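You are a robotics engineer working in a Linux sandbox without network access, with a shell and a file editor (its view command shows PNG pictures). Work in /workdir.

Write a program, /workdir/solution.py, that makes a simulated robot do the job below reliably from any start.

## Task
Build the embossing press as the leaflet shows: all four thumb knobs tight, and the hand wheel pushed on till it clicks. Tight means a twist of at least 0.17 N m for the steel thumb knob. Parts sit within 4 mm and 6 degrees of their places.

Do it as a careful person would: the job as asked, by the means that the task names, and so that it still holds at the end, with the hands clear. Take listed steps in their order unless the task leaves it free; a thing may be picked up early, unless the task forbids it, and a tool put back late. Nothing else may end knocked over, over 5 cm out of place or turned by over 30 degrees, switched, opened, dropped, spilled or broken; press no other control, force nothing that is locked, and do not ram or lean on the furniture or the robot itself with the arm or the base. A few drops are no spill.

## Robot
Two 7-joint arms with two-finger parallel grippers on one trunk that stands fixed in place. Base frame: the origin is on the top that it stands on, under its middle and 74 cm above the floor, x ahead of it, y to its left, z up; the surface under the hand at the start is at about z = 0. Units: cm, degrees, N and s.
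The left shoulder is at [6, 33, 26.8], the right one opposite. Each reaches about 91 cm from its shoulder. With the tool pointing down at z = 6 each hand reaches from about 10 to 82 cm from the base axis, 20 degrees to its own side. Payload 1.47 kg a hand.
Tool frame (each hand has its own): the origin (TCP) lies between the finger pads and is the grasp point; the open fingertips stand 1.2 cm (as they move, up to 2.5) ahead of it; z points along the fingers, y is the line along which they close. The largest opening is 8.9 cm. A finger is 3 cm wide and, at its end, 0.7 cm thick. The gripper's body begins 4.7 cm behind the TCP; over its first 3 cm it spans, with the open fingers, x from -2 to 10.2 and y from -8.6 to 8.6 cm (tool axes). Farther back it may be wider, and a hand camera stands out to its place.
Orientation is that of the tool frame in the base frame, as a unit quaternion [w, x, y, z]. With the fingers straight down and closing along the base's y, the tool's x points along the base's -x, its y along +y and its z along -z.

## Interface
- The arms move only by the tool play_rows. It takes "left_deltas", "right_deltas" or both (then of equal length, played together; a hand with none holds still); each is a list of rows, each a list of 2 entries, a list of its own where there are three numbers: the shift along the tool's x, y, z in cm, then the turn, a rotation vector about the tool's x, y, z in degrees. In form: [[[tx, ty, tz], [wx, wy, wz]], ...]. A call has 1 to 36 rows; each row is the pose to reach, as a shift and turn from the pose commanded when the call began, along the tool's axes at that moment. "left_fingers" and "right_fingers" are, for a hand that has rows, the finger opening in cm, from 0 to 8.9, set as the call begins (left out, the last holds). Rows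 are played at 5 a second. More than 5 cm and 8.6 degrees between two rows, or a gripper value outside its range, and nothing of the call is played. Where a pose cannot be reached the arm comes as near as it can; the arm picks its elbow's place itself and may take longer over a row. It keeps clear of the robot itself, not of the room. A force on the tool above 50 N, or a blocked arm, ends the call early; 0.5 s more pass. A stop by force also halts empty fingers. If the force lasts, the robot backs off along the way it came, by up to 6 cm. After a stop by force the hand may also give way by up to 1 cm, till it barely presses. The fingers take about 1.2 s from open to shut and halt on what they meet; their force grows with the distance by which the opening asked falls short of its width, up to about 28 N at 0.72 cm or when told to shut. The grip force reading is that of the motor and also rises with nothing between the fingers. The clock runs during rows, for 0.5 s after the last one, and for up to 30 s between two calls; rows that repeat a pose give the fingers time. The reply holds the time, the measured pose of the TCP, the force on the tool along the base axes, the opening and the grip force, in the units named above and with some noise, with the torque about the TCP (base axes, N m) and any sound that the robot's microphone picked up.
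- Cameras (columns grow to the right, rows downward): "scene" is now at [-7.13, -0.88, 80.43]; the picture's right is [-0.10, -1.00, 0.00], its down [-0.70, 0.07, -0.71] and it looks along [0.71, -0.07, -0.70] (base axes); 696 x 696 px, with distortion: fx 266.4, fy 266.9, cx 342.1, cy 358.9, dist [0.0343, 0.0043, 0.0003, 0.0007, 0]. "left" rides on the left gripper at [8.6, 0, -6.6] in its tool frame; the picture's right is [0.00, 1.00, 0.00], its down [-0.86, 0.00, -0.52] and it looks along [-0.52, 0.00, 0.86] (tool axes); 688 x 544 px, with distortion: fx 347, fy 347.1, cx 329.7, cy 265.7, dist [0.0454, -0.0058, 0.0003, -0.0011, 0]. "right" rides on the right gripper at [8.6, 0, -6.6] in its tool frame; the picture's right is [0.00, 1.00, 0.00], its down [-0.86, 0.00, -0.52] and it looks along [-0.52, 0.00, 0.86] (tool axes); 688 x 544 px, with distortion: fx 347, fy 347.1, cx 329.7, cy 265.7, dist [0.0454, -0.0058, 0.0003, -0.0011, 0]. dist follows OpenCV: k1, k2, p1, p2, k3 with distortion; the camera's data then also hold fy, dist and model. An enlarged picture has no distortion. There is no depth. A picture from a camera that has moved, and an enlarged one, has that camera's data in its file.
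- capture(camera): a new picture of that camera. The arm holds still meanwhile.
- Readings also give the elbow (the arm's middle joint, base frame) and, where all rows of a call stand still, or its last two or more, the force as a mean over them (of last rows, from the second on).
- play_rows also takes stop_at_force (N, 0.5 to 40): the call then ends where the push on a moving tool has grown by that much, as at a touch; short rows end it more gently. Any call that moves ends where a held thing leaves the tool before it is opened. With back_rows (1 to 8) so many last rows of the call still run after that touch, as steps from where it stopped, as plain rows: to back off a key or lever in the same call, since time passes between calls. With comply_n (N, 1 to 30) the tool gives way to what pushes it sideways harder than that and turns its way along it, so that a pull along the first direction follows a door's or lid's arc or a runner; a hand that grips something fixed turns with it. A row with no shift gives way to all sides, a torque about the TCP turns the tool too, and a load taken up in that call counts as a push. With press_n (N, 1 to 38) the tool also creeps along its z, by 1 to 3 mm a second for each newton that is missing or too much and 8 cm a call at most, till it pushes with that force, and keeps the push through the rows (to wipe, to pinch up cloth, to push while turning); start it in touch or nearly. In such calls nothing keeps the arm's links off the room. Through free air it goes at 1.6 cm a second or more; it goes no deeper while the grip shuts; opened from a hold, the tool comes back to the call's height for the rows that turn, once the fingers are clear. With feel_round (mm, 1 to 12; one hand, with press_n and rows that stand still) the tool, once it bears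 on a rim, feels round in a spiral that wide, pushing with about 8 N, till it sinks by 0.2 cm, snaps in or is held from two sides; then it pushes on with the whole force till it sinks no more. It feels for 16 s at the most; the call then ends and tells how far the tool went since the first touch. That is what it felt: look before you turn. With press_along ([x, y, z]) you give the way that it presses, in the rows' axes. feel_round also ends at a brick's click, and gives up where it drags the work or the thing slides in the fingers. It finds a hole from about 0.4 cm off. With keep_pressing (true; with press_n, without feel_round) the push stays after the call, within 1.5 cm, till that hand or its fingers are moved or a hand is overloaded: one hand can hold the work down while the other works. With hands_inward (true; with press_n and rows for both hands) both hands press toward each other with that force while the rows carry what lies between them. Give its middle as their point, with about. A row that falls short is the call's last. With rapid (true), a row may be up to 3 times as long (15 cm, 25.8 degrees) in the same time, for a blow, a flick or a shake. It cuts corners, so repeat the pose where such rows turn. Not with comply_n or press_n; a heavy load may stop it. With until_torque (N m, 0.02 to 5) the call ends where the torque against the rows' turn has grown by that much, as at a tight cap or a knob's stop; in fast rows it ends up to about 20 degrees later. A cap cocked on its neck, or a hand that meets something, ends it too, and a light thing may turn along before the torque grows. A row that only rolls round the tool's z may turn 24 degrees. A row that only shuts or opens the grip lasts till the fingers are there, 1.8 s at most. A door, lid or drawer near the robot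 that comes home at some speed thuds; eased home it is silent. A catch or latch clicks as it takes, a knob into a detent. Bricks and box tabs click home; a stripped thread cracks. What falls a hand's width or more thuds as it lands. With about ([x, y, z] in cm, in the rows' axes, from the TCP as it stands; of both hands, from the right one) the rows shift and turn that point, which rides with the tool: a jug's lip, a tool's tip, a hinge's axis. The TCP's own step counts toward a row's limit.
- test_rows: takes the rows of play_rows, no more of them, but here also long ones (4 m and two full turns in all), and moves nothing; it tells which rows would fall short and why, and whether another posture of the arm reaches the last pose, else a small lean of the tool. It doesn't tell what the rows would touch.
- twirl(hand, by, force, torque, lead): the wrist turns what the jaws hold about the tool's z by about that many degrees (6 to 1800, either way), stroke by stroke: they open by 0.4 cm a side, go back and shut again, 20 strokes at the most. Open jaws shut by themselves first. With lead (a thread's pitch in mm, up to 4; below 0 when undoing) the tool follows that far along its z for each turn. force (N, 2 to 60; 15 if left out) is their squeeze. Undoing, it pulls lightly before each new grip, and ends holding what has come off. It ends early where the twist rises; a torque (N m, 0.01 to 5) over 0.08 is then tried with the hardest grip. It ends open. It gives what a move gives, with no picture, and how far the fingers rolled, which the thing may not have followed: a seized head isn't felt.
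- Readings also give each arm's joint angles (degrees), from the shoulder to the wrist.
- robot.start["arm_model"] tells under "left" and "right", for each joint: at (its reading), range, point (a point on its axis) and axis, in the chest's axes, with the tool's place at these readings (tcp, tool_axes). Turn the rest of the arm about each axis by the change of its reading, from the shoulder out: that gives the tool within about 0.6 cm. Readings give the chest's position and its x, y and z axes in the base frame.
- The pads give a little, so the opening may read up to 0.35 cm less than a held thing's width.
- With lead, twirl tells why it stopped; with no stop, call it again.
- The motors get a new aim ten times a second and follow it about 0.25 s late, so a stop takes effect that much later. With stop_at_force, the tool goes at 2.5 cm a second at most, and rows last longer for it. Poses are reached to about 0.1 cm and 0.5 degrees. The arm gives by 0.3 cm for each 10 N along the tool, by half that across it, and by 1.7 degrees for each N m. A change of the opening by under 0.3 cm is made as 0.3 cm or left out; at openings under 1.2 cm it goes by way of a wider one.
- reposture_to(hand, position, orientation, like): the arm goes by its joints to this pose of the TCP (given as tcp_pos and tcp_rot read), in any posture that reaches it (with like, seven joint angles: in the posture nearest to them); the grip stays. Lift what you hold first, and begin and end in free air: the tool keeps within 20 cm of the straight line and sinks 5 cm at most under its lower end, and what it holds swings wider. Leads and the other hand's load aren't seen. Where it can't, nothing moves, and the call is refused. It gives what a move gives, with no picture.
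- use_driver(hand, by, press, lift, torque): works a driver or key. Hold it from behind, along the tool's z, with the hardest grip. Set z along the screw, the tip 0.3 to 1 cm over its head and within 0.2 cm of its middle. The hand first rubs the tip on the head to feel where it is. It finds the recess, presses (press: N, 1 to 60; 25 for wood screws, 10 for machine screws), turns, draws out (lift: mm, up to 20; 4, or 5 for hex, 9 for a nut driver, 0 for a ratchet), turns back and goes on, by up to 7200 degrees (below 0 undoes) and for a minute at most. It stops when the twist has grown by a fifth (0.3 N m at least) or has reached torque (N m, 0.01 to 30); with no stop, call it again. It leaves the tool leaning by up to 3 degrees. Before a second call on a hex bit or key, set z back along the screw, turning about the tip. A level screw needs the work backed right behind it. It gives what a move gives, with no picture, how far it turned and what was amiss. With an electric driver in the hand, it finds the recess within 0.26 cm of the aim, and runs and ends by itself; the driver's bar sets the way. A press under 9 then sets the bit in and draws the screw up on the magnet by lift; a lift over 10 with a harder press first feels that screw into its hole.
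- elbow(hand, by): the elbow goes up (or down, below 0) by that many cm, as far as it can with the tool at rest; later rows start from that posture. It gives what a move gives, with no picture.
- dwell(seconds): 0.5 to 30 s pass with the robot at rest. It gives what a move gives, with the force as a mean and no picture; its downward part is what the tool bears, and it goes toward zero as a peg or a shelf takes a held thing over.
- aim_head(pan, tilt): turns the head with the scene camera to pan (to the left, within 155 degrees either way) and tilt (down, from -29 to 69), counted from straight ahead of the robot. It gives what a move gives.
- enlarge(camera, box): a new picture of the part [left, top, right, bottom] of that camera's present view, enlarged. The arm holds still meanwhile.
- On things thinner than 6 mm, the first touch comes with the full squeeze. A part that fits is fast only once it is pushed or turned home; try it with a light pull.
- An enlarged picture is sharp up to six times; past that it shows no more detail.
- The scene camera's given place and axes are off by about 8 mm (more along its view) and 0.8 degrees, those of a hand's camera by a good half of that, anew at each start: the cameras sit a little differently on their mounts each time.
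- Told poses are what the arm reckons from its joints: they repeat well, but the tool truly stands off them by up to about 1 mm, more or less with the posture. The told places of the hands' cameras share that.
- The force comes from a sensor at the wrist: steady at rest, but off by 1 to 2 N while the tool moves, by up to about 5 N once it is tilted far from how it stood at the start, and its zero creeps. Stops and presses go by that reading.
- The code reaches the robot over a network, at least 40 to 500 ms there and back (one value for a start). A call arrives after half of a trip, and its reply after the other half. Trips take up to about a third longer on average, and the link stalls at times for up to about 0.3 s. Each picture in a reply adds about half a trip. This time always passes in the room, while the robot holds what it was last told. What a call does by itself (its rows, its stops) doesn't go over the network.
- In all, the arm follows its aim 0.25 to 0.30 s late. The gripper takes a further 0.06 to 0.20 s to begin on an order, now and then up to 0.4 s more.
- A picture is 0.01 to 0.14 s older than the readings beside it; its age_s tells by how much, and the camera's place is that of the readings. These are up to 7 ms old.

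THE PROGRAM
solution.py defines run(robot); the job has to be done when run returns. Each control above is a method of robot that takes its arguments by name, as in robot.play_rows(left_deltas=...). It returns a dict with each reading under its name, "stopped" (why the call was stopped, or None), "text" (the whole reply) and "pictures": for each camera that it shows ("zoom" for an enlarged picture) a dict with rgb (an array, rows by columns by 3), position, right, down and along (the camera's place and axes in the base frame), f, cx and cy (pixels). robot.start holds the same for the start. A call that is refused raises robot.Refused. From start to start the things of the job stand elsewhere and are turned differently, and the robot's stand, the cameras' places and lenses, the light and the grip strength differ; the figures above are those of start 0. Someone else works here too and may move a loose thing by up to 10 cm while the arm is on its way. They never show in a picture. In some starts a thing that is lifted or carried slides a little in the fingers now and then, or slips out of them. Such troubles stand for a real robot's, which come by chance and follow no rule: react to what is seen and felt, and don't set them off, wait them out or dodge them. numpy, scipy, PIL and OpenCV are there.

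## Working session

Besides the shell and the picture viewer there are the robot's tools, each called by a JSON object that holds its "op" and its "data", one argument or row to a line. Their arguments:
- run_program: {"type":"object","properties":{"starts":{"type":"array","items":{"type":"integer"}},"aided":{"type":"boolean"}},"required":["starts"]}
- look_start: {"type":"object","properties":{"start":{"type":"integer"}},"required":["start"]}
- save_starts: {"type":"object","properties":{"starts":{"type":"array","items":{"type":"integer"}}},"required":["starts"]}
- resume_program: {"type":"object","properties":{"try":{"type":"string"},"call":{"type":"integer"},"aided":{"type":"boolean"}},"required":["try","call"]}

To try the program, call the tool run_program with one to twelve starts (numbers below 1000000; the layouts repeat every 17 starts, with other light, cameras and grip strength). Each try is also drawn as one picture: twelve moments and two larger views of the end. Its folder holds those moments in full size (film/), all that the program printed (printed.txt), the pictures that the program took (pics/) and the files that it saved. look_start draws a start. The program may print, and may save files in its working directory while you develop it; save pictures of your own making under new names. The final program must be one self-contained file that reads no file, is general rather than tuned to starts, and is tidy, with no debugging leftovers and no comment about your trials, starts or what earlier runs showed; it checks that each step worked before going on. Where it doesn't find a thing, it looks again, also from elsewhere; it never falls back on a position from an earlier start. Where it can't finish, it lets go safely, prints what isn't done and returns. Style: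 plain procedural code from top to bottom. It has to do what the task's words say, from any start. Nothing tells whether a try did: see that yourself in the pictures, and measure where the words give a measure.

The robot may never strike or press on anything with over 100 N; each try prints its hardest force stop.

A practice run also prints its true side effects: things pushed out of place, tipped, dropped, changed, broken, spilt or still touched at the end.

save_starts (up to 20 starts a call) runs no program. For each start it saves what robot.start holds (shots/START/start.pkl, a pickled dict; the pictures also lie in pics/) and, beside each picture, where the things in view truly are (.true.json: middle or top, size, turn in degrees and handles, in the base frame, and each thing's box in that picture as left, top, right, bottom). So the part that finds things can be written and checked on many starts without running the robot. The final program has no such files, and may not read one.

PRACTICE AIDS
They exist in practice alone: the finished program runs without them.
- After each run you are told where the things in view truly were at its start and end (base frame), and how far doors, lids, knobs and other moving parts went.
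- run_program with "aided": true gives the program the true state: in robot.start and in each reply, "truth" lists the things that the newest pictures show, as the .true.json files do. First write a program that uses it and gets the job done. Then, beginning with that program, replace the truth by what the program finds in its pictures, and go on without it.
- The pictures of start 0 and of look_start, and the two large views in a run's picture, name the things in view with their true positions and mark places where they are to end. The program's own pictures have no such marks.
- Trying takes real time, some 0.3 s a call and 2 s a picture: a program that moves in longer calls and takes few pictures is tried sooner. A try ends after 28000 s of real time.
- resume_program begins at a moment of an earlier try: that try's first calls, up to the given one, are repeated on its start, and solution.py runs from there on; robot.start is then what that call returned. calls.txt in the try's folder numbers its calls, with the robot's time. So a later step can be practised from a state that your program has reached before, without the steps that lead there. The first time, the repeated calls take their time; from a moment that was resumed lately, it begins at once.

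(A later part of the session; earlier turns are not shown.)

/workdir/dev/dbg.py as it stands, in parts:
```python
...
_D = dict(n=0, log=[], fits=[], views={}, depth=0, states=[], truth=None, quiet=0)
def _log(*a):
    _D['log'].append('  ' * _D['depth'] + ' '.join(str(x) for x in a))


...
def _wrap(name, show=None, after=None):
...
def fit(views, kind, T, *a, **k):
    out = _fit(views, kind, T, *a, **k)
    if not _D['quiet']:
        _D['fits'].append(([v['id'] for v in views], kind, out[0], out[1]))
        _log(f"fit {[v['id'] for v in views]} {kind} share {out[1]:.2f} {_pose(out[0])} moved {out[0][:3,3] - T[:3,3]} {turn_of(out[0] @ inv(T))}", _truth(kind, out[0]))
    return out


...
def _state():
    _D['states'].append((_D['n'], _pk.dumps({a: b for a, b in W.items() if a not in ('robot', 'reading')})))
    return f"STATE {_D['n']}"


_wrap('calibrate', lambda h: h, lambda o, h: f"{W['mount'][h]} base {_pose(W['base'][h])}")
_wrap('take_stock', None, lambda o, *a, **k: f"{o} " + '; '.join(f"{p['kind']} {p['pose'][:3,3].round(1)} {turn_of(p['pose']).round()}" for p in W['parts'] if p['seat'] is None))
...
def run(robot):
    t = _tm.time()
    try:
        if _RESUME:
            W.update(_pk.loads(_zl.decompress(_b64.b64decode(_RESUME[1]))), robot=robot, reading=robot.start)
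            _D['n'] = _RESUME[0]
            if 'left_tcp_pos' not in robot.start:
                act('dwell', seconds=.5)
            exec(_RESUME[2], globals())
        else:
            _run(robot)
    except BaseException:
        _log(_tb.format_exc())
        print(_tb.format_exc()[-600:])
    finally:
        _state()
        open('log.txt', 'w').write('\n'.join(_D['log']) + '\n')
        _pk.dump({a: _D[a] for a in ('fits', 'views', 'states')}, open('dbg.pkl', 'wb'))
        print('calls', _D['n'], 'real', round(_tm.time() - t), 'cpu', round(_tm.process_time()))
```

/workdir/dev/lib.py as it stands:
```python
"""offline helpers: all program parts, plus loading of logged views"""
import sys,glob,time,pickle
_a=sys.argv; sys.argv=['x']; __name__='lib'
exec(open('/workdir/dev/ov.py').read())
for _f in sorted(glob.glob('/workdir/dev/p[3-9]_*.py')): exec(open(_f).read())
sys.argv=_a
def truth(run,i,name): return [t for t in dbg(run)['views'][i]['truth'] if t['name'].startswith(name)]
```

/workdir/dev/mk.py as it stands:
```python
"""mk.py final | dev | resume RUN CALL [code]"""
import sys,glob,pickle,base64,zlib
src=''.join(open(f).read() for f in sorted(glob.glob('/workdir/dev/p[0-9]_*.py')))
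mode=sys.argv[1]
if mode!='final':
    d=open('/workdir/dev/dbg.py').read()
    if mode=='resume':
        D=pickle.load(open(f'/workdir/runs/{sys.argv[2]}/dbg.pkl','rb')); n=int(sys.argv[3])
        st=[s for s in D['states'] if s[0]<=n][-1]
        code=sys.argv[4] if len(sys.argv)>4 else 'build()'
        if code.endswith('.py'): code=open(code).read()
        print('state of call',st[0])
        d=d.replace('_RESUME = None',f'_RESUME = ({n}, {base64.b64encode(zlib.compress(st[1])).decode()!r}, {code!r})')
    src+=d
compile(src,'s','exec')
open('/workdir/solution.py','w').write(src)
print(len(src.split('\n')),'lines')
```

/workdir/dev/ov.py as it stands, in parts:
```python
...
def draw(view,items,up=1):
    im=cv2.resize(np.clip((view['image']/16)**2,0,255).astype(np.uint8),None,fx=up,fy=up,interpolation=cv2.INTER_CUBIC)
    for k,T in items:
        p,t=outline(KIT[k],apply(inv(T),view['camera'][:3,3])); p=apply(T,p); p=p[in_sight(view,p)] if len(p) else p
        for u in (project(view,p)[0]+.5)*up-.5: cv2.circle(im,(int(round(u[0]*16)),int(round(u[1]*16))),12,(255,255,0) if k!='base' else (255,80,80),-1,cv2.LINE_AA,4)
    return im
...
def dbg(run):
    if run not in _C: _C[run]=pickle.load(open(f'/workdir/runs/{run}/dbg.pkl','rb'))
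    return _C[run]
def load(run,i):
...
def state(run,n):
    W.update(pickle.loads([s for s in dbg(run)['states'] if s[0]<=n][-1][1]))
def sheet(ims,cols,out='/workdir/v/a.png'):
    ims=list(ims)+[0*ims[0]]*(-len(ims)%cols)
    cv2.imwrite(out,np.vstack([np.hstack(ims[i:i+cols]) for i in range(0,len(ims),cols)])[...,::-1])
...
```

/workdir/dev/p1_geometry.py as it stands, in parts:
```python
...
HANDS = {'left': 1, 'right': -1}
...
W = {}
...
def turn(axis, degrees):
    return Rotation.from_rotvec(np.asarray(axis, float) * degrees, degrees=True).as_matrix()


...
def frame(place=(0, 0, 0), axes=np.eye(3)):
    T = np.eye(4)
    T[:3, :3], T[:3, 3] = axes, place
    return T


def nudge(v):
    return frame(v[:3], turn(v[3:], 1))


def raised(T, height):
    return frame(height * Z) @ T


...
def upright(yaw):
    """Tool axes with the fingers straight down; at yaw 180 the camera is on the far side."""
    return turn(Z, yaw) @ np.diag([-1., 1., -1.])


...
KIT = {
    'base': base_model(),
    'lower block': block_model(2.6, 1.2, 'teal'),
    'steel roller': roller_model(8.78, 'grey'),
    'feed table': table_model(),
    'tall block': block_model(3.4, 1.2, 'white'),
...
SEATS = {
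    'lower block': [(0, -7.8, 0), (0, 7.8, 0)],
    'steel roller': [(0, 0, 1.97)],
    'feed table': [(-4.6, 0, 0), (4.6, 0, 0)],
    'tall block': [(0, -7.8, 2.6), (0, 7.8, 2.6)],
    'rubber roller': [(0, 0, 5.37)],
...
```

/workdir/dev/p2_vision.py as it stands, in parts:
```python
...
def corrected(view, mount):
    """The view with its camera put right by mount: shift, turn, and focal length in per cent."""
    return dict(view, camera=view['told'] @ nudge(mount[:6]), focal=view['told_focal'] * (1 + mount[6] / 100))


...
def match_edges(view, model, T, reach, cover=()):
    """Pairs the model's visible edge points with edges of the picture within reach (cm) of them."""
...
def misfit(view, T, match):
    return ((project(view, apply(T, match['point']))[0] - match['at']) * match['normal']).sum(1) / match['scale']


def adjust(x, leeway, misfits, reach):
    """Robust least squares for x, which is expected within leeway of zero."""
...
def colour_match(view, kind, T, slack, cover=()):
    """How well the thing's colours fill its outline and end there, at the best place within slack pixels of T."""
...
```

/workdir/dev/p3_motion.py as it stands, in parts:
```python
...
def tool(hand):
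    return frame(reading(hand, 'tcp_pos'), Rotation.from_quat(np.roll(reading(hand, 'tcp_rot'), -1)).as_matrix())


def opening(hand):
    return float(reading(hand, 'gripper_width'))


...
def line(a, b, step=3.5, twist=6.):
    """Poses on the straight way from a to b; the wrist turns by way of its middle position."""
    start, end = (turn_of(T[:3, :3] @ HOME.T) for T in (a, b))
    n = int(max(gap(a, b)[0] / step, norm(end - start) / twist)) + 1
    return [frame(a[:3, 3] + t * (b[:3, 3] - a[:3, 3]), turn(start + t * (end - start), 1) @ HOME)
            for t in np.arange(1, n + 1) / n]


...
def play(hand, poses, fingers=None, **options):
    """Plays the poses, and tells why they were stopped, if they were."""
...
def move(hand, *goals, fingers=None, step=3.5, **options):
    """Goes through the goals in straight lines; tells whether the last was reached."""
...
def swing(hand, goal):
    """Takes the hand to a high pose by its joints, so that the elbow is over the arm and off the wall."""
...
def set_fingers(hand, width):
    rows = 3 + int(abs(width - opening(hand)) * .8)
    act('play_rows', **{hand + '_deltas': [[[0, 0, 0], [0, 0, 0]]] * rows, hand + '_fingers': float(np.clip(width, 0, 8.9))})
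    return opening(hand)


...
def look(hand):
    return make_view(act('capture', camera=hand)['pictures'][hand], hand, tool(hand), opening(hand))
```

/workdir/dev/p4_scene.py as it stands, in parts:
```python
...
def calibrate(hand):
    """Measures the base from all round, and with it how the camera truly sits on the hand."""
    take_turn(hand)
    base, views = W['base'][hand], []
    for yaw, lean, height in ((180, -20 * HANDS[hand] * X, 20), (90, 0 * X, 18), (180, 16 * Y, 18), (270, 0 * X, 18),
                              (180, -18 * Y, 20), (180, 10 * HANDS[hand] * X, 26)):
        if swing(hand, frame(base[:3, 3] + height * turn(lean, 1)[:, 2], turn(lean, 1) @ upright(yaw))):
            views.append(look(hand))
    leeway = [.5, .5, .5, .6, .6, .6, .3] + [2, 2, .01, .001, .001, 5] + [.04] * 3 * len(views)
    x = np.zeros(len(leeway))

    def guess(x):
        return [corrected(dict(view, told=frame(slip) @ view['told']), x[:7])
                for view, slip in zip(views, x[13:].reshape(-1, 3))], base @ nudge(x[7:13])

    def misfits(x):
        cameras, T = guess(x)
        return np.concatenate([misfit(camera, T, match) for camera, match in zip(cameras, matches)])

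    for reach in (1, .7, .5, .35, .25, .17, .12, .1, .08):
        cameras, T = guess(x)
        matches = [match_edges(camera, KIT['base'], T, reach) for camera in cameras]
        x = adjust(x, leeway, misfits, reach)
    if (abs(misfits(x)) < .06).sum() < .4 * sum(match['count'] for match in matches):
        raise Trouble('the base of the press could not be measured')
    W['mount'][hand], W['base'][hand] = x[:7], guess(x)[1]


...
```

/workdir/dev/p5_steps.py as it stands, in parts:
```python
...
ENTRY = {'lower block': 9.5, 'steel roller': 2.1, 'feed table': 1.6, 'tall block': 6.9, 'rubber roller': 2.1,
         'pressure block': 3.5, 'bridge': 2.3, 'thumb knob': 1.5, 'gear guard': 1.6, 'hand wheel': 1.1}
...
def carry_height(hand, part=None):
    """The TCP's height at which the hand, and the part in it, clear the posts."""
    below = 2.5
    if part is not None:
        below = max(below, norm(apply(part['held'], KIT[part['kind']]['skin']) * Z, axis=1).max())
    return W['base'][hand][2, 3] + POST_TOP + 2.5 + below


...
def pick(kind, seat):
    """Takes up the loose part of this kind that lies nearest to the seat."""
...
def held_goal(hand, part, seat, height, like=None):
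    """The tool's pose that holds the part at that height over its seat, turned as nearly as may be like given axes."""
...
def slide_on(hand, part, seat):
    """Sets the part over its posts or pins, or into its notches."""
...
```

View /workdir/v/a.png

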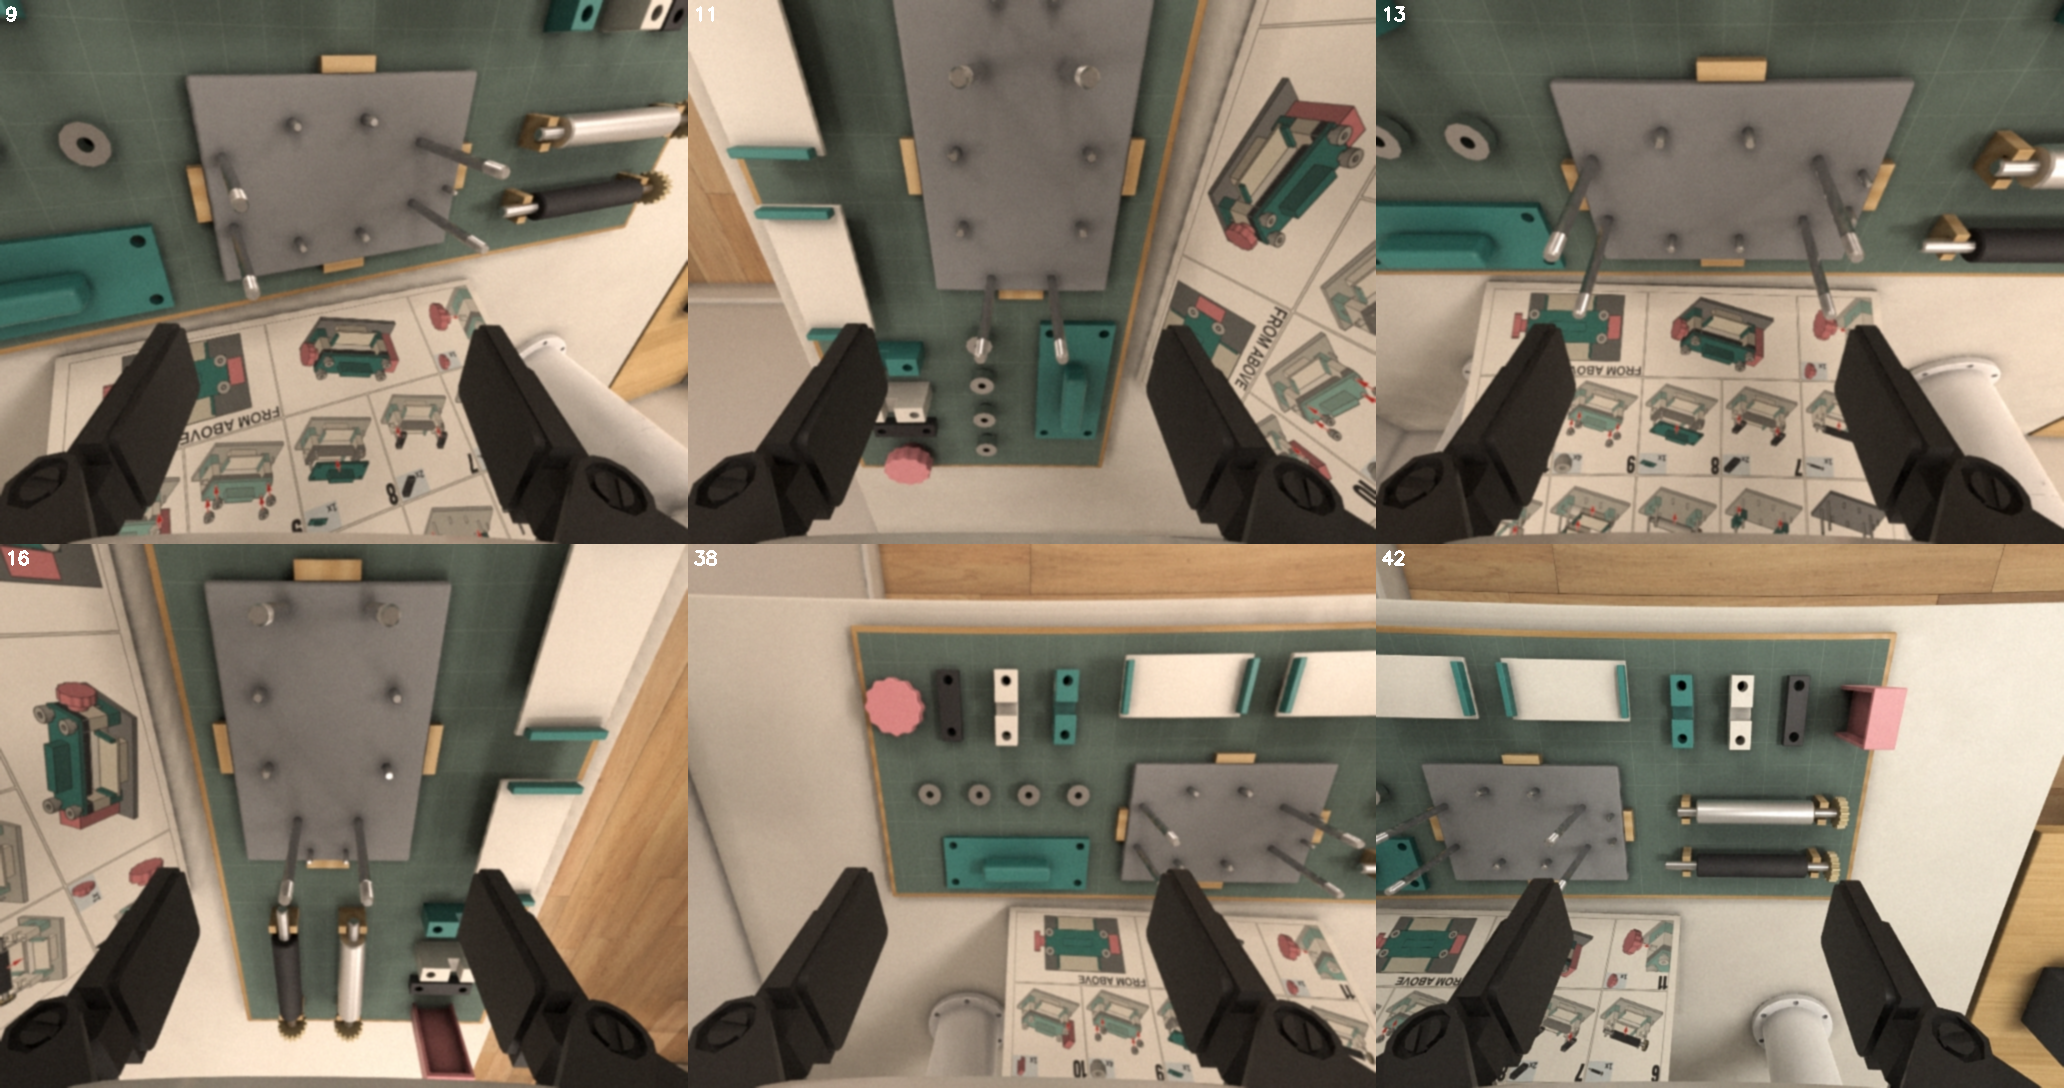

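```bash
cd /workdir; cat > dev/c2.py <<'E'
exec(open('/workdir/dev/lib.py').read())
def cal(views,base):
    leeway = [.5, .5, .5, .6, .6, .6, .3] + [2, 2, .01, .001, .001, 5] + [.04] * 3 * len(views)
    x = np.zeros(len(leeway))
    def guess(x):
        return [corrected(dict(view, told=frame(slip) @ view['told']), x[:7]) for view, slip in zip(views, x[13:].reshape(-1, 3))], base @ nudge(x[7:13])
    def misfits(x):
        cameras, T = guess(x)
        return np.concatenate([misfit(camera, T, match) for camera, match in zip(cameras, matches)])
    matches=[]
    for view in views:
        t=[fit([view],'base',frame((dx,dy,0))@base,(1,1,1,.5,.5,2),.7) for dx in (-1,0,1) for dy in (-1,0,1)]
        T,s=max(t,key=lambda t:t[1]); print(np.round([a[1] for a in t],2),T[:3,3])
        matches.append(match_edges(view,KIT['base'],T,.12))
    for reach in (2,1,.5): x=adjust(x,leeway,misfits,reach)
    print(x[:13])
    for reach in (.35, .25, .17, .12, .1, .08):
        cameras, T = guess(x)
        matches = [match_edges(camera, KIT['base'], T, reach) for camera in cameras]
        x = adjust(x, leeway, misfits, reach)
    print(reach,x[:13],len(misfits(x))/sum(m['count'] for m in matches),(abs(misfits(x))<.06).sum()/sum(m['count'] for m in matches))
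    return guess(x)
for run in ('015_start17','015_start22','015_start18'):
    state(run,99); ids=sorted(dbg(run)['views'])[2:8]
    t=time.time()
    cams,T=cal([load(run,i) for i in ids],frame((.8,-.8,0))@W['base']['left'] if run[-2:]!='18' else W['base']['left']); print(time.time()-t, T[:3,3])
sheet([draw(v,[('base',T)]) for v in cams],3)
E
python3 dev/c2.py
```

```text
[0.32 0.73 0.42 0.23 0.4  0.73 0.08 0.21 0.24] [41.57  2.87  2.11]
[0.28 0.4  0.61 0.21 0.29 0.23 0.09 0.13 0.1 ] [41.35  3.08  1.99]
[0.29 0.29 0.71 0.24 0.37 0.52 0.19 0.26 0.23] [41.42  3.07  2.08]
[0.19 0.32 0.67 0.2  0.25 0.31 0.11 0.08 0.14] [41.56  3.29  2.01]
[0.28 0.36 0.7  0.25 0.33 0.31 0.13 0.17 0.14] [41.73  3.02  2.01]
[0.36 0.35 0.65 0.27 0.38 0.42 0.12 0.2  0.2 ] [41.59  3.07  1.93]
[ 0.14  0.4  -0.47 -0.07 -0.51 -0.29 -0.16 -0.81  0.81 -0.    0.   -0.   -0.03]
0.08 [ 0.14  0.4  -0.43 -0.09 -0.48 -0.31 -0.38 -0.81  0.81 -0.   -0.   -0.   -0.01] 0.7860589812332439 0.6412868632707774
5.613507986068726 [41.46  3.18  2.69]
[0.27 0.71 0.71 0.15 0.33 0.35 0.15 0.26 0.26] [41.08 -6.94  2.  ]
[0.22 0.32 0.61 0.22 0.31 0.32 0.12 0.17 0.15] [41.47 -6.37  1.89]
[0.28 0.29 0.74 0.21 0.38 0.41 0.17 0.18 0.16] [40.96 -6.76  2.15]
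[0.3  0.75 0.75 0.2  0.33 0.24 0.1  0.21 0.15] [41.49 -7.1   1.96]
[0.3  0.73 0.74 0.22 0.27 0.24 0.14 0.19 0.19] [41.28 -6.8   1.81]
[0.32 0.37 0.69 0.17 0.31 0.29 0.18 0.19 0.2 ] [41.02 -6.68  1.89]
[ 0.05  0.24 -0.71  0.42 -0.05 -0.4  -0.28 -0.81  0.8  -0.   -0.   -0.   -0.09]
0.08 [ 0.03  0.22 -0.65  0.37  0.   -0.49 -0.58 -0.8   0.8  -0.   -0.   -0.   -0.  ] 0.8094134426814049 0.6683900873596006
5.562772035598755 [41.48 -6.74  2.69]
[0.72 0.3  0.31 0.71 0.33 0.31 0.23 0.16 0.18] [41.54 -7.42  2.92]
[0.62 0.5  0.33 0.18 0.16 0.08 0.1  0.1  0.06] [40.92 -6.85  2.67]
[0.72 0.39 0.24 0.71 0.29 0.24 0.16 0.12 0.13] [41.55 -7.46  2.73]
[0.25 0.29 0.26 0.69 0.33 0.28 0.48 0.23 0.28] [42.15 -6.82  2.69]
[0.71 0.26 0.23 0.71 0.25 0.24 0.18 0.09 0.09] [41.51 -7.5   2.64]
[0.63 0.33 0.28 0.63 0.33 0.24 0.19 0.11 0.08] [41.54 -7.54  2.49]
[-0.44  0.04  0.06  0.05 -0.32 -0.41 -0.23 -0.57 -0.54 -0.    0.   -0.    0.18]
0.08 [-0.46  0.03  0.11  0.03 -0.26 -0.48 -0.48 -0.57 -0.54 -0.    0.   -0.    0.26] 0.7834996436208126 0.6509265858873842
5.6126251220703125 [41.53 -6.85  2.7 ]
```

View /workdir/v/a.png

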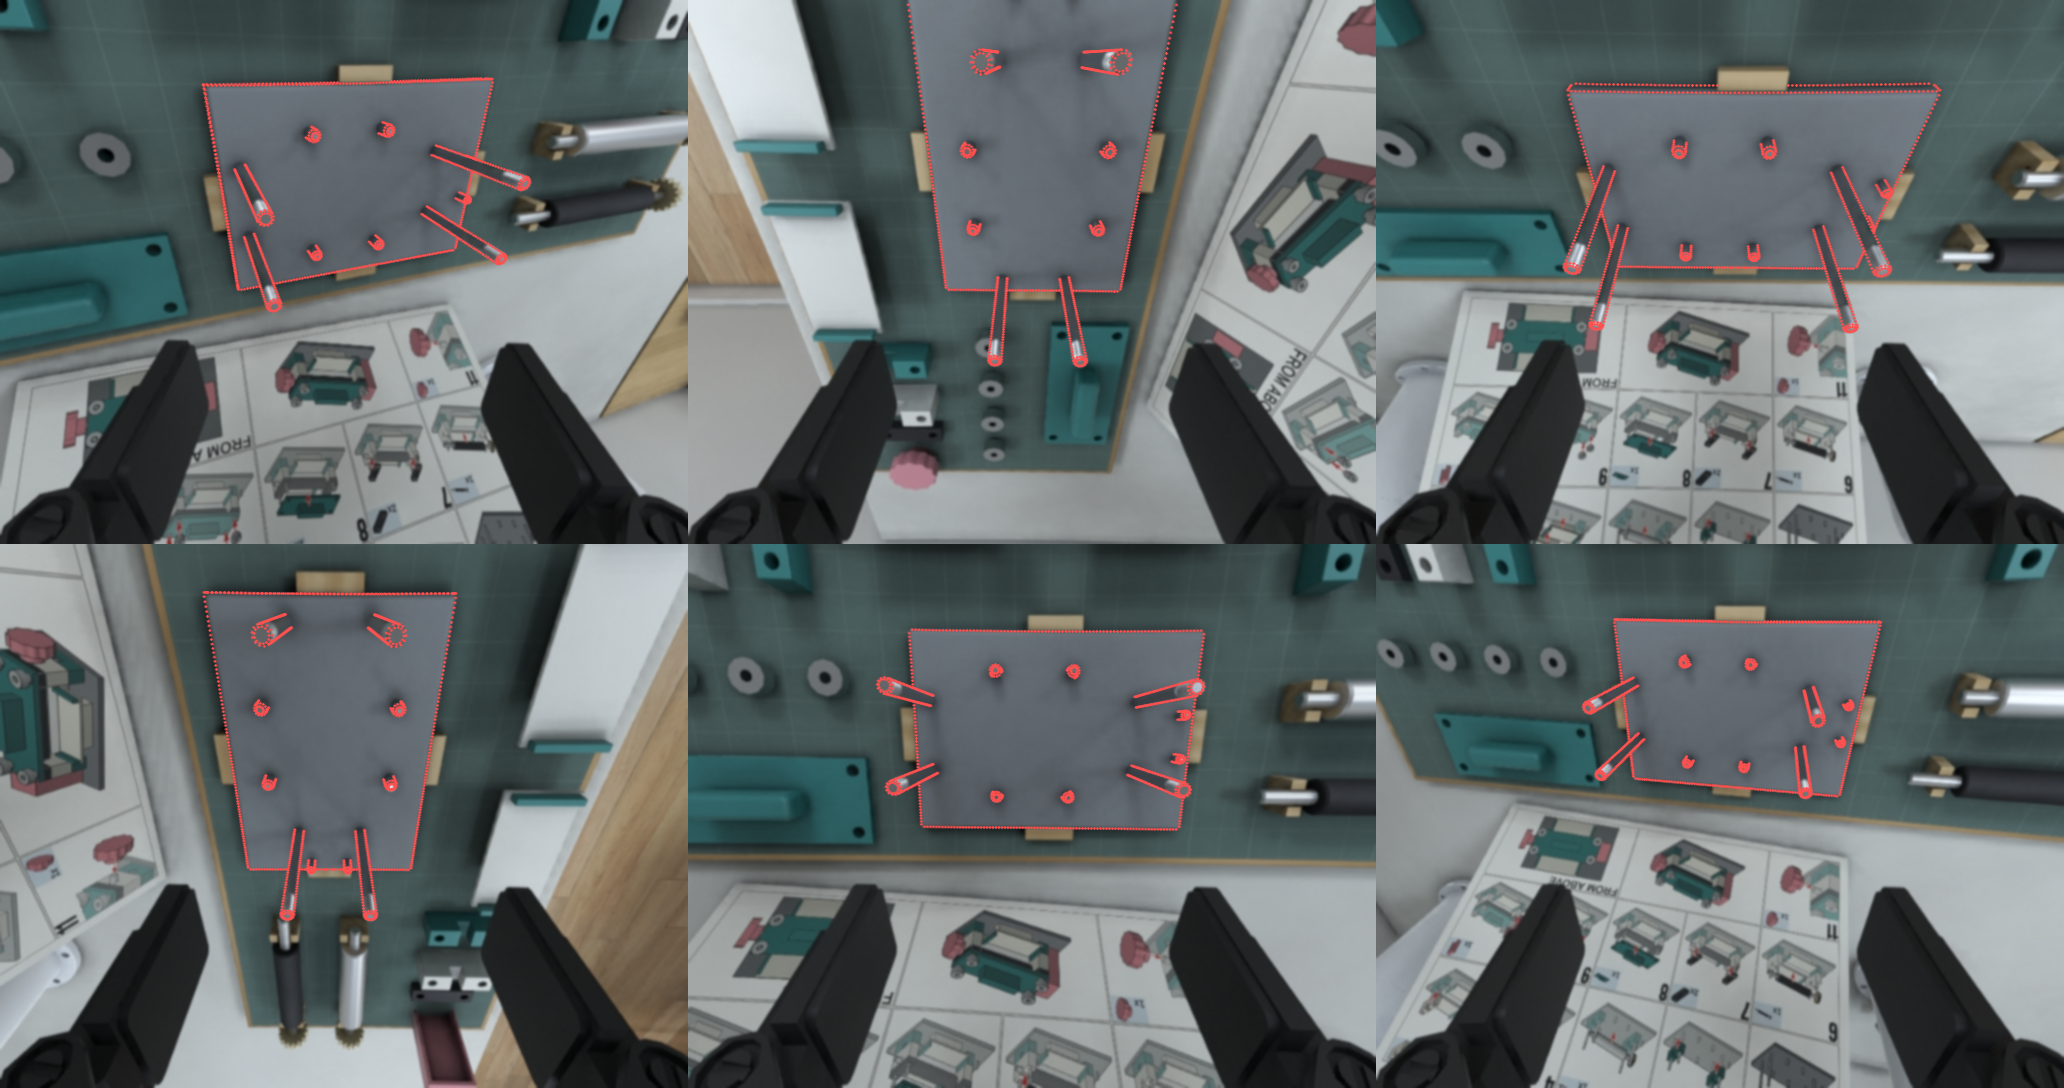

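```bash
cd /workdir; python3 - <<'E'
s=open('dev/p4_scene.py').read()
s=s.replace("""    for reach in (1, .7, .5, .35, .25, .17, .12, .1, .08):
        cameras, T = guess(x)
        matches""","""    matches = []
    for view in views:
        start = colour_match(view, 'base', base, 45)[1]
        T, _ = max((fit([view], 'base', frame((dx, dy, 0)) @ start, (1, 1, 1, .5, .5, 2), .7)
                    for dx in (-.8, 0, .8) for dy in (-.8, 0, .8)), key=lambda t: t[1])
        matches.append(match_edges(view, KIT['base'], T, .12))
    for reach in (2, 1, .5):
        x = adjust(x, leeway, misfits, reach)
    for reach in (.35, .25, .17, .12, .1, .08):
        cameras, T = guess(x)
        matches""")
s+='''

def look_round(place):
    """Close views of a place from above and from all sides."""
    hand = 'left' if place[1] > W['middle'] else 'right'
    take_turn(hand)
    x, y, views = np.clip(place[0], 35, 60), W['middle'] + np.clip(place[1] - W['middle'], -42, 40), []
    for shift, lean, yaw in ((-6, -18, 0), (0, 0, 100), (0, 0, 20), (0, 0, -60), (0, 0, -140)):
        if swing(hand, frame((x + shift, y, 21), turn(Y, lean) @ upright(180 + yaw * HANDS[hand]))):
            if opening(hand) < 8.5:
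                set_fingers(hand, 8.9)
            views.append(look(hand))
    return views


'''
open('dev/p4_scene.py','w').write(s.replace('\n\n\n\n\ndef look_round','\n\n\ndef look_round'))
s=open('dev/dbg.py').read()
s=s.replace("_wrap('calibrate', lambda h: h,","""def _quiet(name):
    inner = globals()[name]

    def outer(*a, **k):
        _D['quiet'] += 1
        try:
            return inner(*a, **k)
        finally:
            _D['quiet'] -= 1
    globals()[name] = outer


_quiet('calibrate')
_wrap('calibrate', lambda h: h,""")
s=s.replace("{a: _D[a] for a in ('fits', 'views', 'states')}","{a: _D.get(a) for a in ('fits', 'views', 'states', 'drops')}")
open('dev/dbg.py','w').write(s)
s=open('dev/mk.py').read()
s=s.replace("    src+=d\n","    src+=d\n    if mode=='dev' and len(sys.argv)>2: src+=open(sys.argv[2]).read()\n")
open('dev/mk.py','w').write(s)
E
cat > dev/x_drop.py <<'E'


def build():
    rng = np.random.default_rng(int(abs(W['robot'].start['left_tcp_pos'][0] * 1000)))
    stage = 0 if abs(W['middle'] - 3) < 4 else int(rng.choice([3, 5, 7])) if W['middle'] < 0 else int(rng.choice([8, 11]))
    steps = [(kind, seat) for kind, seats in SEATS.items() for seat in seats]
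    _D['drops'] = []
    _log('stage', stage, 'start', list(W['robot'].start))
    real_survey = globals()['survey']
    for i, (kind, seat) in enumerate(steps):
        try:
            hand, part = pick(kind, seat)
        except Trouble:
            continue
        if i < stage:
            if slide_on(hand, part, seat) or part['seat'] is not None:
                continue
            stage = 0
            W['parts'] = [p for p in W['parts'] if p is not part]
            place = tool(hand)[:3, 3]
        else:
            globals()['survey'] = lambda: None
            here, height = W['aim'][hand], carry_height(hand, part)
            goal = held_goal(hand, part, seat, ENTRY[kind] + 2.5) if kind != 'hand wheel' else frame((41, W['middle'] + 14, 18), here[:3, :3])
            start, end = (raised(T, max(0, height - T[2, 3])) for T in (here, goal))
            if rng.random() < .5:
                end = end @ frame((0, 0, -1), turn([*rng.normal(size=2), 0], 15))
            way = line(start, end)
            k = int(rng.integers(0, len(way)))
            move(hand, start, way[k])
            play(hand, (way[k + 1:] + way[-1:] * 3)[:3], part['grip']['width'] + .5)
            W['parts'] = [p for p in W['parts'] if p is not part]
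            place = way[min(k + 2, len(way) - 1)][:3, 3]
        _state()
        n = _D['n']
        views = look_round(place)
        _D['drops'].append(dict(kind=kind, seat=seat, place=place, n=n, views=[v['id'] for v in views]))
    real_survey()
E
cat > dev/c3.py <<'E'
exec(open('/workdir/dev/lib.py').read())
for run,sh in (('015_start18',(1,1)),('015_start22',(-1.5,1.5)),('015_start29',(1.5,0))):
    state(run,99); ids=sorted(dbg(run)['views'])[2:8]; vs=[load(run,i) for i in ids]
    W['base']['left']=frame((*sh,0))@W['base']['left']
    take_turn=lambda h:0; swing=lambda *a:True; it=iter(vs); look=lambda h:next(it)
    calibrate('left'); print(W['mount']['left'],W['base']['left'][:3,3])
E
python3 dev/c3.py; python3 dev/mk.py dev dev/x_drop.py
```

```text
[-0.46  0.03  0.11  0.03 -0.27 -0.48 -0.47] [41.53 -6.85  2.7 ]
[ 0.03  0.22 -0.65  0.37  0.   -0.49 -0.57] [41.48 -6.74  2.69]
[ 0.46  0.54  0.14  0.17 -0.24 -0.45 -0.45] [41.43 13.27  2.7 ]
1234 lines
```

{"op": "run_program", "data": {
  "starts": [34,36,35,38,43,46],
  "aided": true
}}

```text
start 34: the program ran to its end; ended at 752 s after 474 calls; force stops 0; side effects: ep feed1 was dropped, not set down; ep high1 was dropped, not set down; ep over was dropped, not set down; ep under was dropped, not set down; ep high0 was dropped, not set down; picture: runs/016_start34/film.png
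truly, at the start (base frame, cm): lower bearing block middle [55.0, -16.5, 2.8], turned 90.0 degrees; tall bearing block middle [55.0, -22.5, 3.2], turned 90.0 degrees; pressure block middle [55.0, -28.5, 2.1], turned 90.0 degrees; feed table middle [57.0, -5.5, 3.7], turned 90.0 degrees; lower bearing block middle [55.0, 20.5, 2.8], turned 90.0 degrees; tall bearing block middle [55.0, 26.5, 3.2], turned 90.0 degrees; pressure block middle [55.0, 32.5, 2.1], turned 90.0 degrees; feed table middle [57.0, 9.5, 3.7], turned 90.0 degrees; steel roller middle [44.1, -25.2, 3.9], turned 180.0 degrees; rubber roller middle [37.1, -24.4, 3.9], turned 180.0 degrees; press bridge middle [36.0, 25.5, 3.2], turned 90.0 degrees; gear guard middle [55.0, -34.5, 5.5], turned 90.0 degrees; steel thumb knob middle [45.5, 18.5, 2.4], turned 90.0 degrees; steel thumb knob middle [45.5, 24.1, 2.4], turned 90.0 degrees; steel thumb knob middle [45.5, 29.7, 2.4], turned 90.0 degrees; steel thumb knob middle [45.5, 35.3, 2.4], turned 90.0 degrees
truly, at the end (base frame, cm): lower bearing block middle [41.6, -4.6, 4.0], turned 91.0 degrees; tall bearing block middle [49.1, -16.4, 3.2], turned 92.0 degrees; pressure block middle [41.5, -4.6, 8.9], turned 89.0 degrees; feed table middle [54.7, 0.1, 3.5], turned 66.0 degrees; lower bearing block middle [41.0, 16.6, 2.6], turned 164.0 degrees; tall bearing block middle [52.2, 23.6, 3.2], turned 93.0 degrees; pressure block middle [48.1, 15.1, 2.6], turned 179.0 degrees; feed table middle [49.7, 8.0, 3.9], turned 88.0 degrees; steel roller middle [41.2, 2.8, 4.4], turned -12.0 degrees; rubber roller middle [39.8, -12.6, 5.7], turned 166.0 degrees; press bridge middle [39.0, 16.3, 9.2], turned 87.0 degrees; gear guard middle [41.5, -17.4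, 6.7], turned -25.0 degrees; steel thumb knob middle [45.5, 18.6, 2.4], turned 90.0 degrees; steel thumb knob middle [45.5, 24.1, 2.4], turned 90.0 degrees; steel thumb knob middle [45.5, 29.7, 2.4], turned 90.0 degrees; steel thumb knob middle [45.5, 35.3, 2.4], turned 90.0 degrees
calls 474 real 809 cpu 99

start 36: the program ran to its end; ended at 676 s after 410 calls; force stops 0; side effects: none; picture: runs/016_start36/film.png
truly, at the start (base frame, cm): lower bearing block middle [55.0, -16.5, 2.8], turned 90.0 degrees; tall bearing block middle [55.0, -22.5, 3.2], turned 90.0 degrees; pressure block middle [55.0, -28.5, 2.1], turned 90.0 degrees; feed table middle [57.0, -5.5, 3.7], turned 90.0 degrees; lower bearing block middle [55.0, 20.5, 2.8], turned 90.0 degrees; tall bearing block middle [55.0, 26.5, 3.2], turned 90.0 degrees; pressure block middle [55.0, 32.5, 2.1], turned 90.0 degrees; feed table middle [57.0, 9.5, 3.7], turned 90.0 degrees; steel roller middle [44.1, -25.2, 3.9], turned 180.0 degrees; rubber roller middle [37.1, -24.4, 3.9], turned 180.0 degrees; press bridge middle [36.0, 25.5, 3.2], turned 90.0 degrees; gear guard middle [55.0, -34.5, 5.5], turned 90.0 degrees; steel thumb knob middle [45.5, 18.5, 2.4], turned 90.0 degrees; steel thumb knob middle [45.5, 24.1, 2.4], turned 90.0 degrees; steel thumb knob middle [45.5, 29.7, 2.4], turned 90.0 degrees; steel thumb knob middle [45.5, 35.3, 2.4], turned 90.0 degrees
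truly, at the end (base frame, cm): lower bearing block middle [41.4, -4.5, 4.0], turned 90.0 degrees; tall bearing block middle [51.9, -17.3, 3.2], turned 88.0 degrees; pressure block middle [47.2, -14.6, 2.1], turned 90.0 degrees; feed table middle [52.3, 2.2, 4.0], turned 79.0 degrees; lower bearing block middle [38.4, 18.6, 2.6], turned 167.0 degrees; tall bearing block middle [40.8, 15.0, 3.5], turned 94.0 degrees; pressure block middle [49.6, 23.1, 2.6], turned -178.0 degrees; feed table middle [38.1, 2.2, 4.9], turned 90.0 degrees; steel roller middle [42.3, 0.6, 5.7], turned -124.0 degrees; rubber roller middle [41.0, -16.2, 3.6], turned -177.0 degrees; press bridge middle [41.0, 5.2, 12.2], turned 92.0 degrees; gear guard middle [51.9, -30.2, 2.9], turned -178.0 degrees; steel thumb knob middle [42.7, -3.3, 9.6], turned -75.0 degrees; steel thumb knob middle [45.4, 24.8, 2.4], turned 102.0 degrees; steel thumb knob middle [45.5, 29.7, 2.4], turned 90.0 degrees; steel thumb knob middle [45.5, 35.3, 2.4], turned 90.0 degrees
calls 410 real 688 cpu 90

start 35: the program ran to its end; ended at 748 s after 456 calls; force stops 0; side effects: none; picture: runs/016_start35/film.png
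truly, at the start (base frame, cm): lower bearing block middle [55.0, -26.5, 2.8], turned 90.0 degrees; tall bearing block middle [55.0, -32.5, 3.2], turned 90.0 degrees; pressure block middle [55.0, -38.5, 2.1], turned 90.0 degrees; feed table middle [57.0, -15.5, 3.7], turned 90.0 degrees; lower bearing block middle [55.0, 10.5, 2.8], turned 90.0 degrees; tall bearing block middle [55.0, 16.5, 3.2], turned 90.0 degrees; pressure block middle [55.0, 22.5, 2.1], turned 90.0 degrees; feed table middle [57.0, -0.5, 3.7], turned 90.0 degrees; steel roller middle [44.1, -35.2, 3.9], turned 180.0 degrees; rubber roller middle [37.1, -34.4, 3.9], turned 180.0 degrees; press bridge middle [36.0, 15.5, 3.2], turned 90.0 degrees; gear guard middle [55.0, -44.5, 5.5], turned 90.0 degrees; steel thumb knob middle [45.5, 8.5, 2.4], turned 90.0 degrees; steel thumb knob middle [45.5, 14.1, 2.4], turned 90.0 degrees; steel thumb knob middle [45.5, 19.7, 2.4], turned 90.0 degrees; steel thumb knob middle [45.5, 25.3, 2.4], turned 90.0 degrees
truly, at the end (base frame, cm): lower bearing block middle [41.6, -14.6, 4.0], turned 90.0 degrees; tall bearing block middle [52.9, -33.3, 2.6], turned 168.0 degrees; pressure block middle [46.3, -34.5, 3.3], turned 127.0 degrees; feed table middle [46.1, -6.9, 4.9], turned 90.0 degrees; lower bearing block middle [41.6, 1.0, 4.0], turned 90.0 degrees; tall bearing block middle [41.5, 1.0, 7.0], turned 91.0 degrees; pressure block middle [42.0, 4.9, 2.1], turned 89.0 degrees; feed table middle [36.8, -6.8, 4.9], turned 90.0 degrees; steel roller middle [41.6, -7.5, 4.7], turned 0.0 degrees; rubber roller middle [40.6, -11.3, 7.4], turned -165.0 degrees; press bridge middle [41.2, -3.8, 12.7], turned 102.0 degrees; gear guard middle [51.6, -37.6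, 5.5], turned 90.0 degrees; steel thumb knob middle [45.5, 8.5, 2.4], turned 91.0 degrees; steel thumb knob middle [45.5, 14.1, 2.4], turned 90.0 degrees; steel thumb knob middle [45.5, 19.7, 2.4], turned 90.0 degrees; steel thumb knob middle [45.5, 25.3, 2.4], turned 90.0 degrees
calls 456 real 861 cpu 87

start 38: the program ran to its end; ended at 843 s after 422 calls; force stops 0; side effects: ep wheel on the floor; ep feed0 was dropped, not set down; ep guard was dropped, not set down; ep high1 was dropped, not set down; ep high0 was dropped, not set down; picture: runs/016_start38/film.png
truly, at the start (base frame, cm): lower bearing block middle [55.0, -26.5, 2.8], turned 90.0 degrees; tall bearing block middle [55.0, -32.5, 3.2], turned 90.0 degrees; pressure block middle [55.0, -38.5, 2.1], turned 90.0 degrees; feed table middle [57.0, -15.5, 3.7], turned 90.0 degrees; lower bearing block middle [55.0, 10.5, 2.8], turned 90.0 degrees; tall bearing block middle [55.0, 16.5, 3.2], turned 90.0 degrees; pressure block middle [55.0, 22.5, 2.1], turned 90.0 degrees; feed table middle [57.0, -0.5, 3.7], turned 90.0 degrees; steel roller middle [44.1, -35.2, 3.9], turned 180.0 degrees; rubber roller middle [37.1, -34.4, 3.9], turned 180.0 degrees; press bridge middle [36.0, 15.5, 3.2], turned 90.0 degrees; gear guard middle [55.0, -44.5, 5.5], turned 90.0 degrees; steel thumb knob middle [45.5, 8.5, 2.4], turned 90.0 degrees; steel thumb knob middle [45.5, 14.1, 2.4], turned 90.0 degrees; steel thumb knob middle [45.5, 19.7, 2.4], turned 90.0 degrees; steel thumb knob middle [45.5, 25.3, 2.4], turned 90.0 degrees
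truly, at the end (base frame, cm): lower bearing block middle [41.5, -14.6, 4.0], turned 90.0 degrees; tall bearing block middle [42.7, -24.4, 3.2], turned -75.0 degrees; pressure block middle [49.4, -28.0, 2.1], turned 90.0 degrees; feed table middle [52.6, -9.5, 3.5], turned 97.0 degrees; lower bearing block middle [41.6, 0.9, 4.0], turned 90.0 degrees; tall bearing block middle [43.7, 6.8, 2.6], turned 9.0 degrees; pressure block middle [53.4, 10.0, 2.1], turned 89.0 degrees; feed table middle [36.9, -6.8, 4.9], turned 90.0 degrees; steel roller middle [41.6, -7.4, 4.7], turned 180.0 degrees; rubber roller middle [17.2, -39.8, 1.5], turned 26.0 degrees; press bridge middle [38.7, 6.5, 9.1], turned 97.0 degrees; gear guard middle [56.8, -34.9, 4.1], turned 89.0 degrees; steel thumb knob middle [46.1, 10.4, 2.7], turned 162.0 degrees; steel thumb knob middle [44.9, 15.7, 2.7], turned 21.0 degrees; steel thumb knob middle [45.5, 19.7, 2.4], turned 90.0 degrees; steel thumb knob middle [45.5, 25.3, 2.4], turned 90.0 degrees
calls 422 real 818 cpu 86

start 43: the program ran to its end; ended at 849 s after 477 calls; force stops 0; side effects: none; picture: runs/016_start43/film.png
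truly, at the start (base frame, cm): lower bearing block middle [55.0, -6.5, 2.8], turned 90.0 degrees; tall bearing block middle [55.0, -12.5, 3.2], turned 90.0 degrees; pressure block middle [55.0, -18.5, 2.1], turned 90.0 degrees; feed table middle [57.0, 4.5, 3.7], turned 90.0 degrees; lower bearing block middle [55.0, 30.5, 2.8], turned 90.0 degrees; tall bearing block middle [55.0, 36.5, 3.2], turned 90.0 degrees; pressure block middle [55.0, 42.5, 2.1], turned 90.0 degrees; feed table middle [57.0, 19.5, 3.7], turned 90.0 degrees; steel roller middle [44.1, -15.2, 3.9], turned 180.0 degrees; rubber roller middle [37.1, -14.4, 3.9], turned 180.0 degrees; press bridge middle [36.0, 35.5, 3.2], turned 90.0 degrees; gear guard middle [55.0, -24.5, 5.5], turned 90.0 degrees; steel thumb knob middle [45.5, 28.5, 2.4], turned 90.0 degrees; steel thumb knob middle [45.5, 34.1, 2.4], turned 90.0 degrees; steel thumb knob middle [45.5, 39.7, 2.4], turned 90.0 degrees; steel thumb knob middle [45.5, 45.3, 2.4], turned 90.0 degrees
truly, at the end (base frame, cm): lower bearing block middle [41.4, 5.4, 4.0], turned 89.0 degrees; tall bearing block middle [41.5, 5.4, 7.0], turned 91.0 degrees; pressure block middle [41.4, 5.4, 9.3], turned 89.0 degrees; feed table middle [46.1, 13.2, 4.9], turned 90.0 degrees; lower bearing block middle [41.6, 21.0, 4.0], turned 89.0 degrees; tall bearing block middle [41.5, 21.0, 7.0], turned 90.0 degrees; pressure block middle [41.6, 21.1, 9.3], turned 90.0 degrees; feed table middle [37.0, 13.2, 4.9], turned 90.0 degrees; steel roller middle [41.5, 12.6, 4.7], turned 179.0 degrees; rubber roller middle [41.5, 13.5, 8.1], turned -180.0 degrees; press bridge middle [41.5, 13.2, 11.6], turned 90.0 degrees; gear guard middle [57.0, -15.0, 4.1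], turned 89.0 degrees; steel thumb knob middle [34.7, 10.5, 7.1], turned 126.0 degrees; steel thumb knob middle [44.7, 18.4, 11.6], turned 87.0 degrees; steel thumb knob middle [43.2, 36.0, 2.4], turned -125.0 degrees; steel thumb knob middle [42.2, 30.4, 2.4], turned -29.0 degrees
calls 475 real 1216 cpu 77

start 46: the program ran to its end; ended at 795 s after 501 calls; force stops 0; side effects: ep guard was dropped, not set down; ep feed0 was dropped, not set down; ep high1 was dropped, not set down; ep feed1 was dropped, not set down; ep high0 was dropped, not set down; picture: runs/016_start46/film.png
truly, at the start (base frame, cm): lower bearing block middle [55.0, -6.5, 2.8], turned 90.0 degrees; tall bearing block middle [55.0, -12.5, 3.2], turned 90.0 degrees; pressure block middle [55.0, -18.5, 2.1], turned 90.0 degrees; feed table middle [57.0, 4.5, 3.7], turned 90.0 degrees; lower bearing block middle [55.0, 30.5, 2.8], turned 90.0 degrees; tall bearing block middle [55.0, 36.5, 3.2], turned 90.0 degrees; pressure block middle [55.0, 42.5, 2.1], turned 90.0 degrees; feed table middle [57.0, 19.5, 3.7], turned 90.0 degrees; steel roller middle [44.1, -15.2, 3.9], turned 180.0 degrees; rubber roller middle [37.1, -14.4, 3.9], turned 180.0 degrees; press bridge middle [36.0, 35.5, 3.2], turned 90.0 degrees; gear guard middle [55.0, -24.5, 5.5], turned 90.0 degrees; steel thumb knob middle [45.5, 28.5, 2.4], turned 90.0 degrees; steel thumb knob middle [45.5, 34.1, 2.4], turned 90.0 degrees; steel thumb knob middle [45.5, 39.7, 2.4], turned 90.0 degrees; steel thumb knob middle [45.5, 45.3, 2.4], turned 90.0 degrees
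truly, at the end (base frame, cm): lower bearing block middle [55.2, -5.6, 2.8], turned 91.0 degrees; tall bearing block middle [39.3, -2.9, 2.6], turned -116.0 degrees; pressure block middle [50.7, -10.8, 2.1], turned 91.0 degrees; feed table middle [53.8, 9.0, 5.0], turned 37.0 degrees; lower bearing block middle [48.9, 24.6, 2.6], turned 180.0 degrees; tall bearing block middle [48.7, 31.1, 3.2], turned 84.0 degrees; pressure block middle [48.4, 36.3, 2.1], turned -98.0 degrees; feed table middle [52.7, 17.5, 3.5], turned 75.0 degrees; steel roller middle [57.2, 5.1, 3.0], turned 173.0 degrees; rubber roller middle [41.5, 1.6, 4.7], turned 176.0 degrees; press bridge middle [39.4, 25.8, 9.4], turned 89.0 degrees; gear guard middle [54.0, -13.2, 3.7], turned -70.0 degrees; steel thumb knob middle [45.5, 28.5, 2.4], turned 91.0 degrees; steel thumb knob middle [45.5, 34.1, 2.4], turned 89.0 degrees; steel thumb knob middle [45.5, 39.7, 2.4], turned 90.0 degrees; steel thumb knob middle [45.5, 45.3, 2.4], turned 90.0 degrees
calls 501 real 779 cpu 95
```

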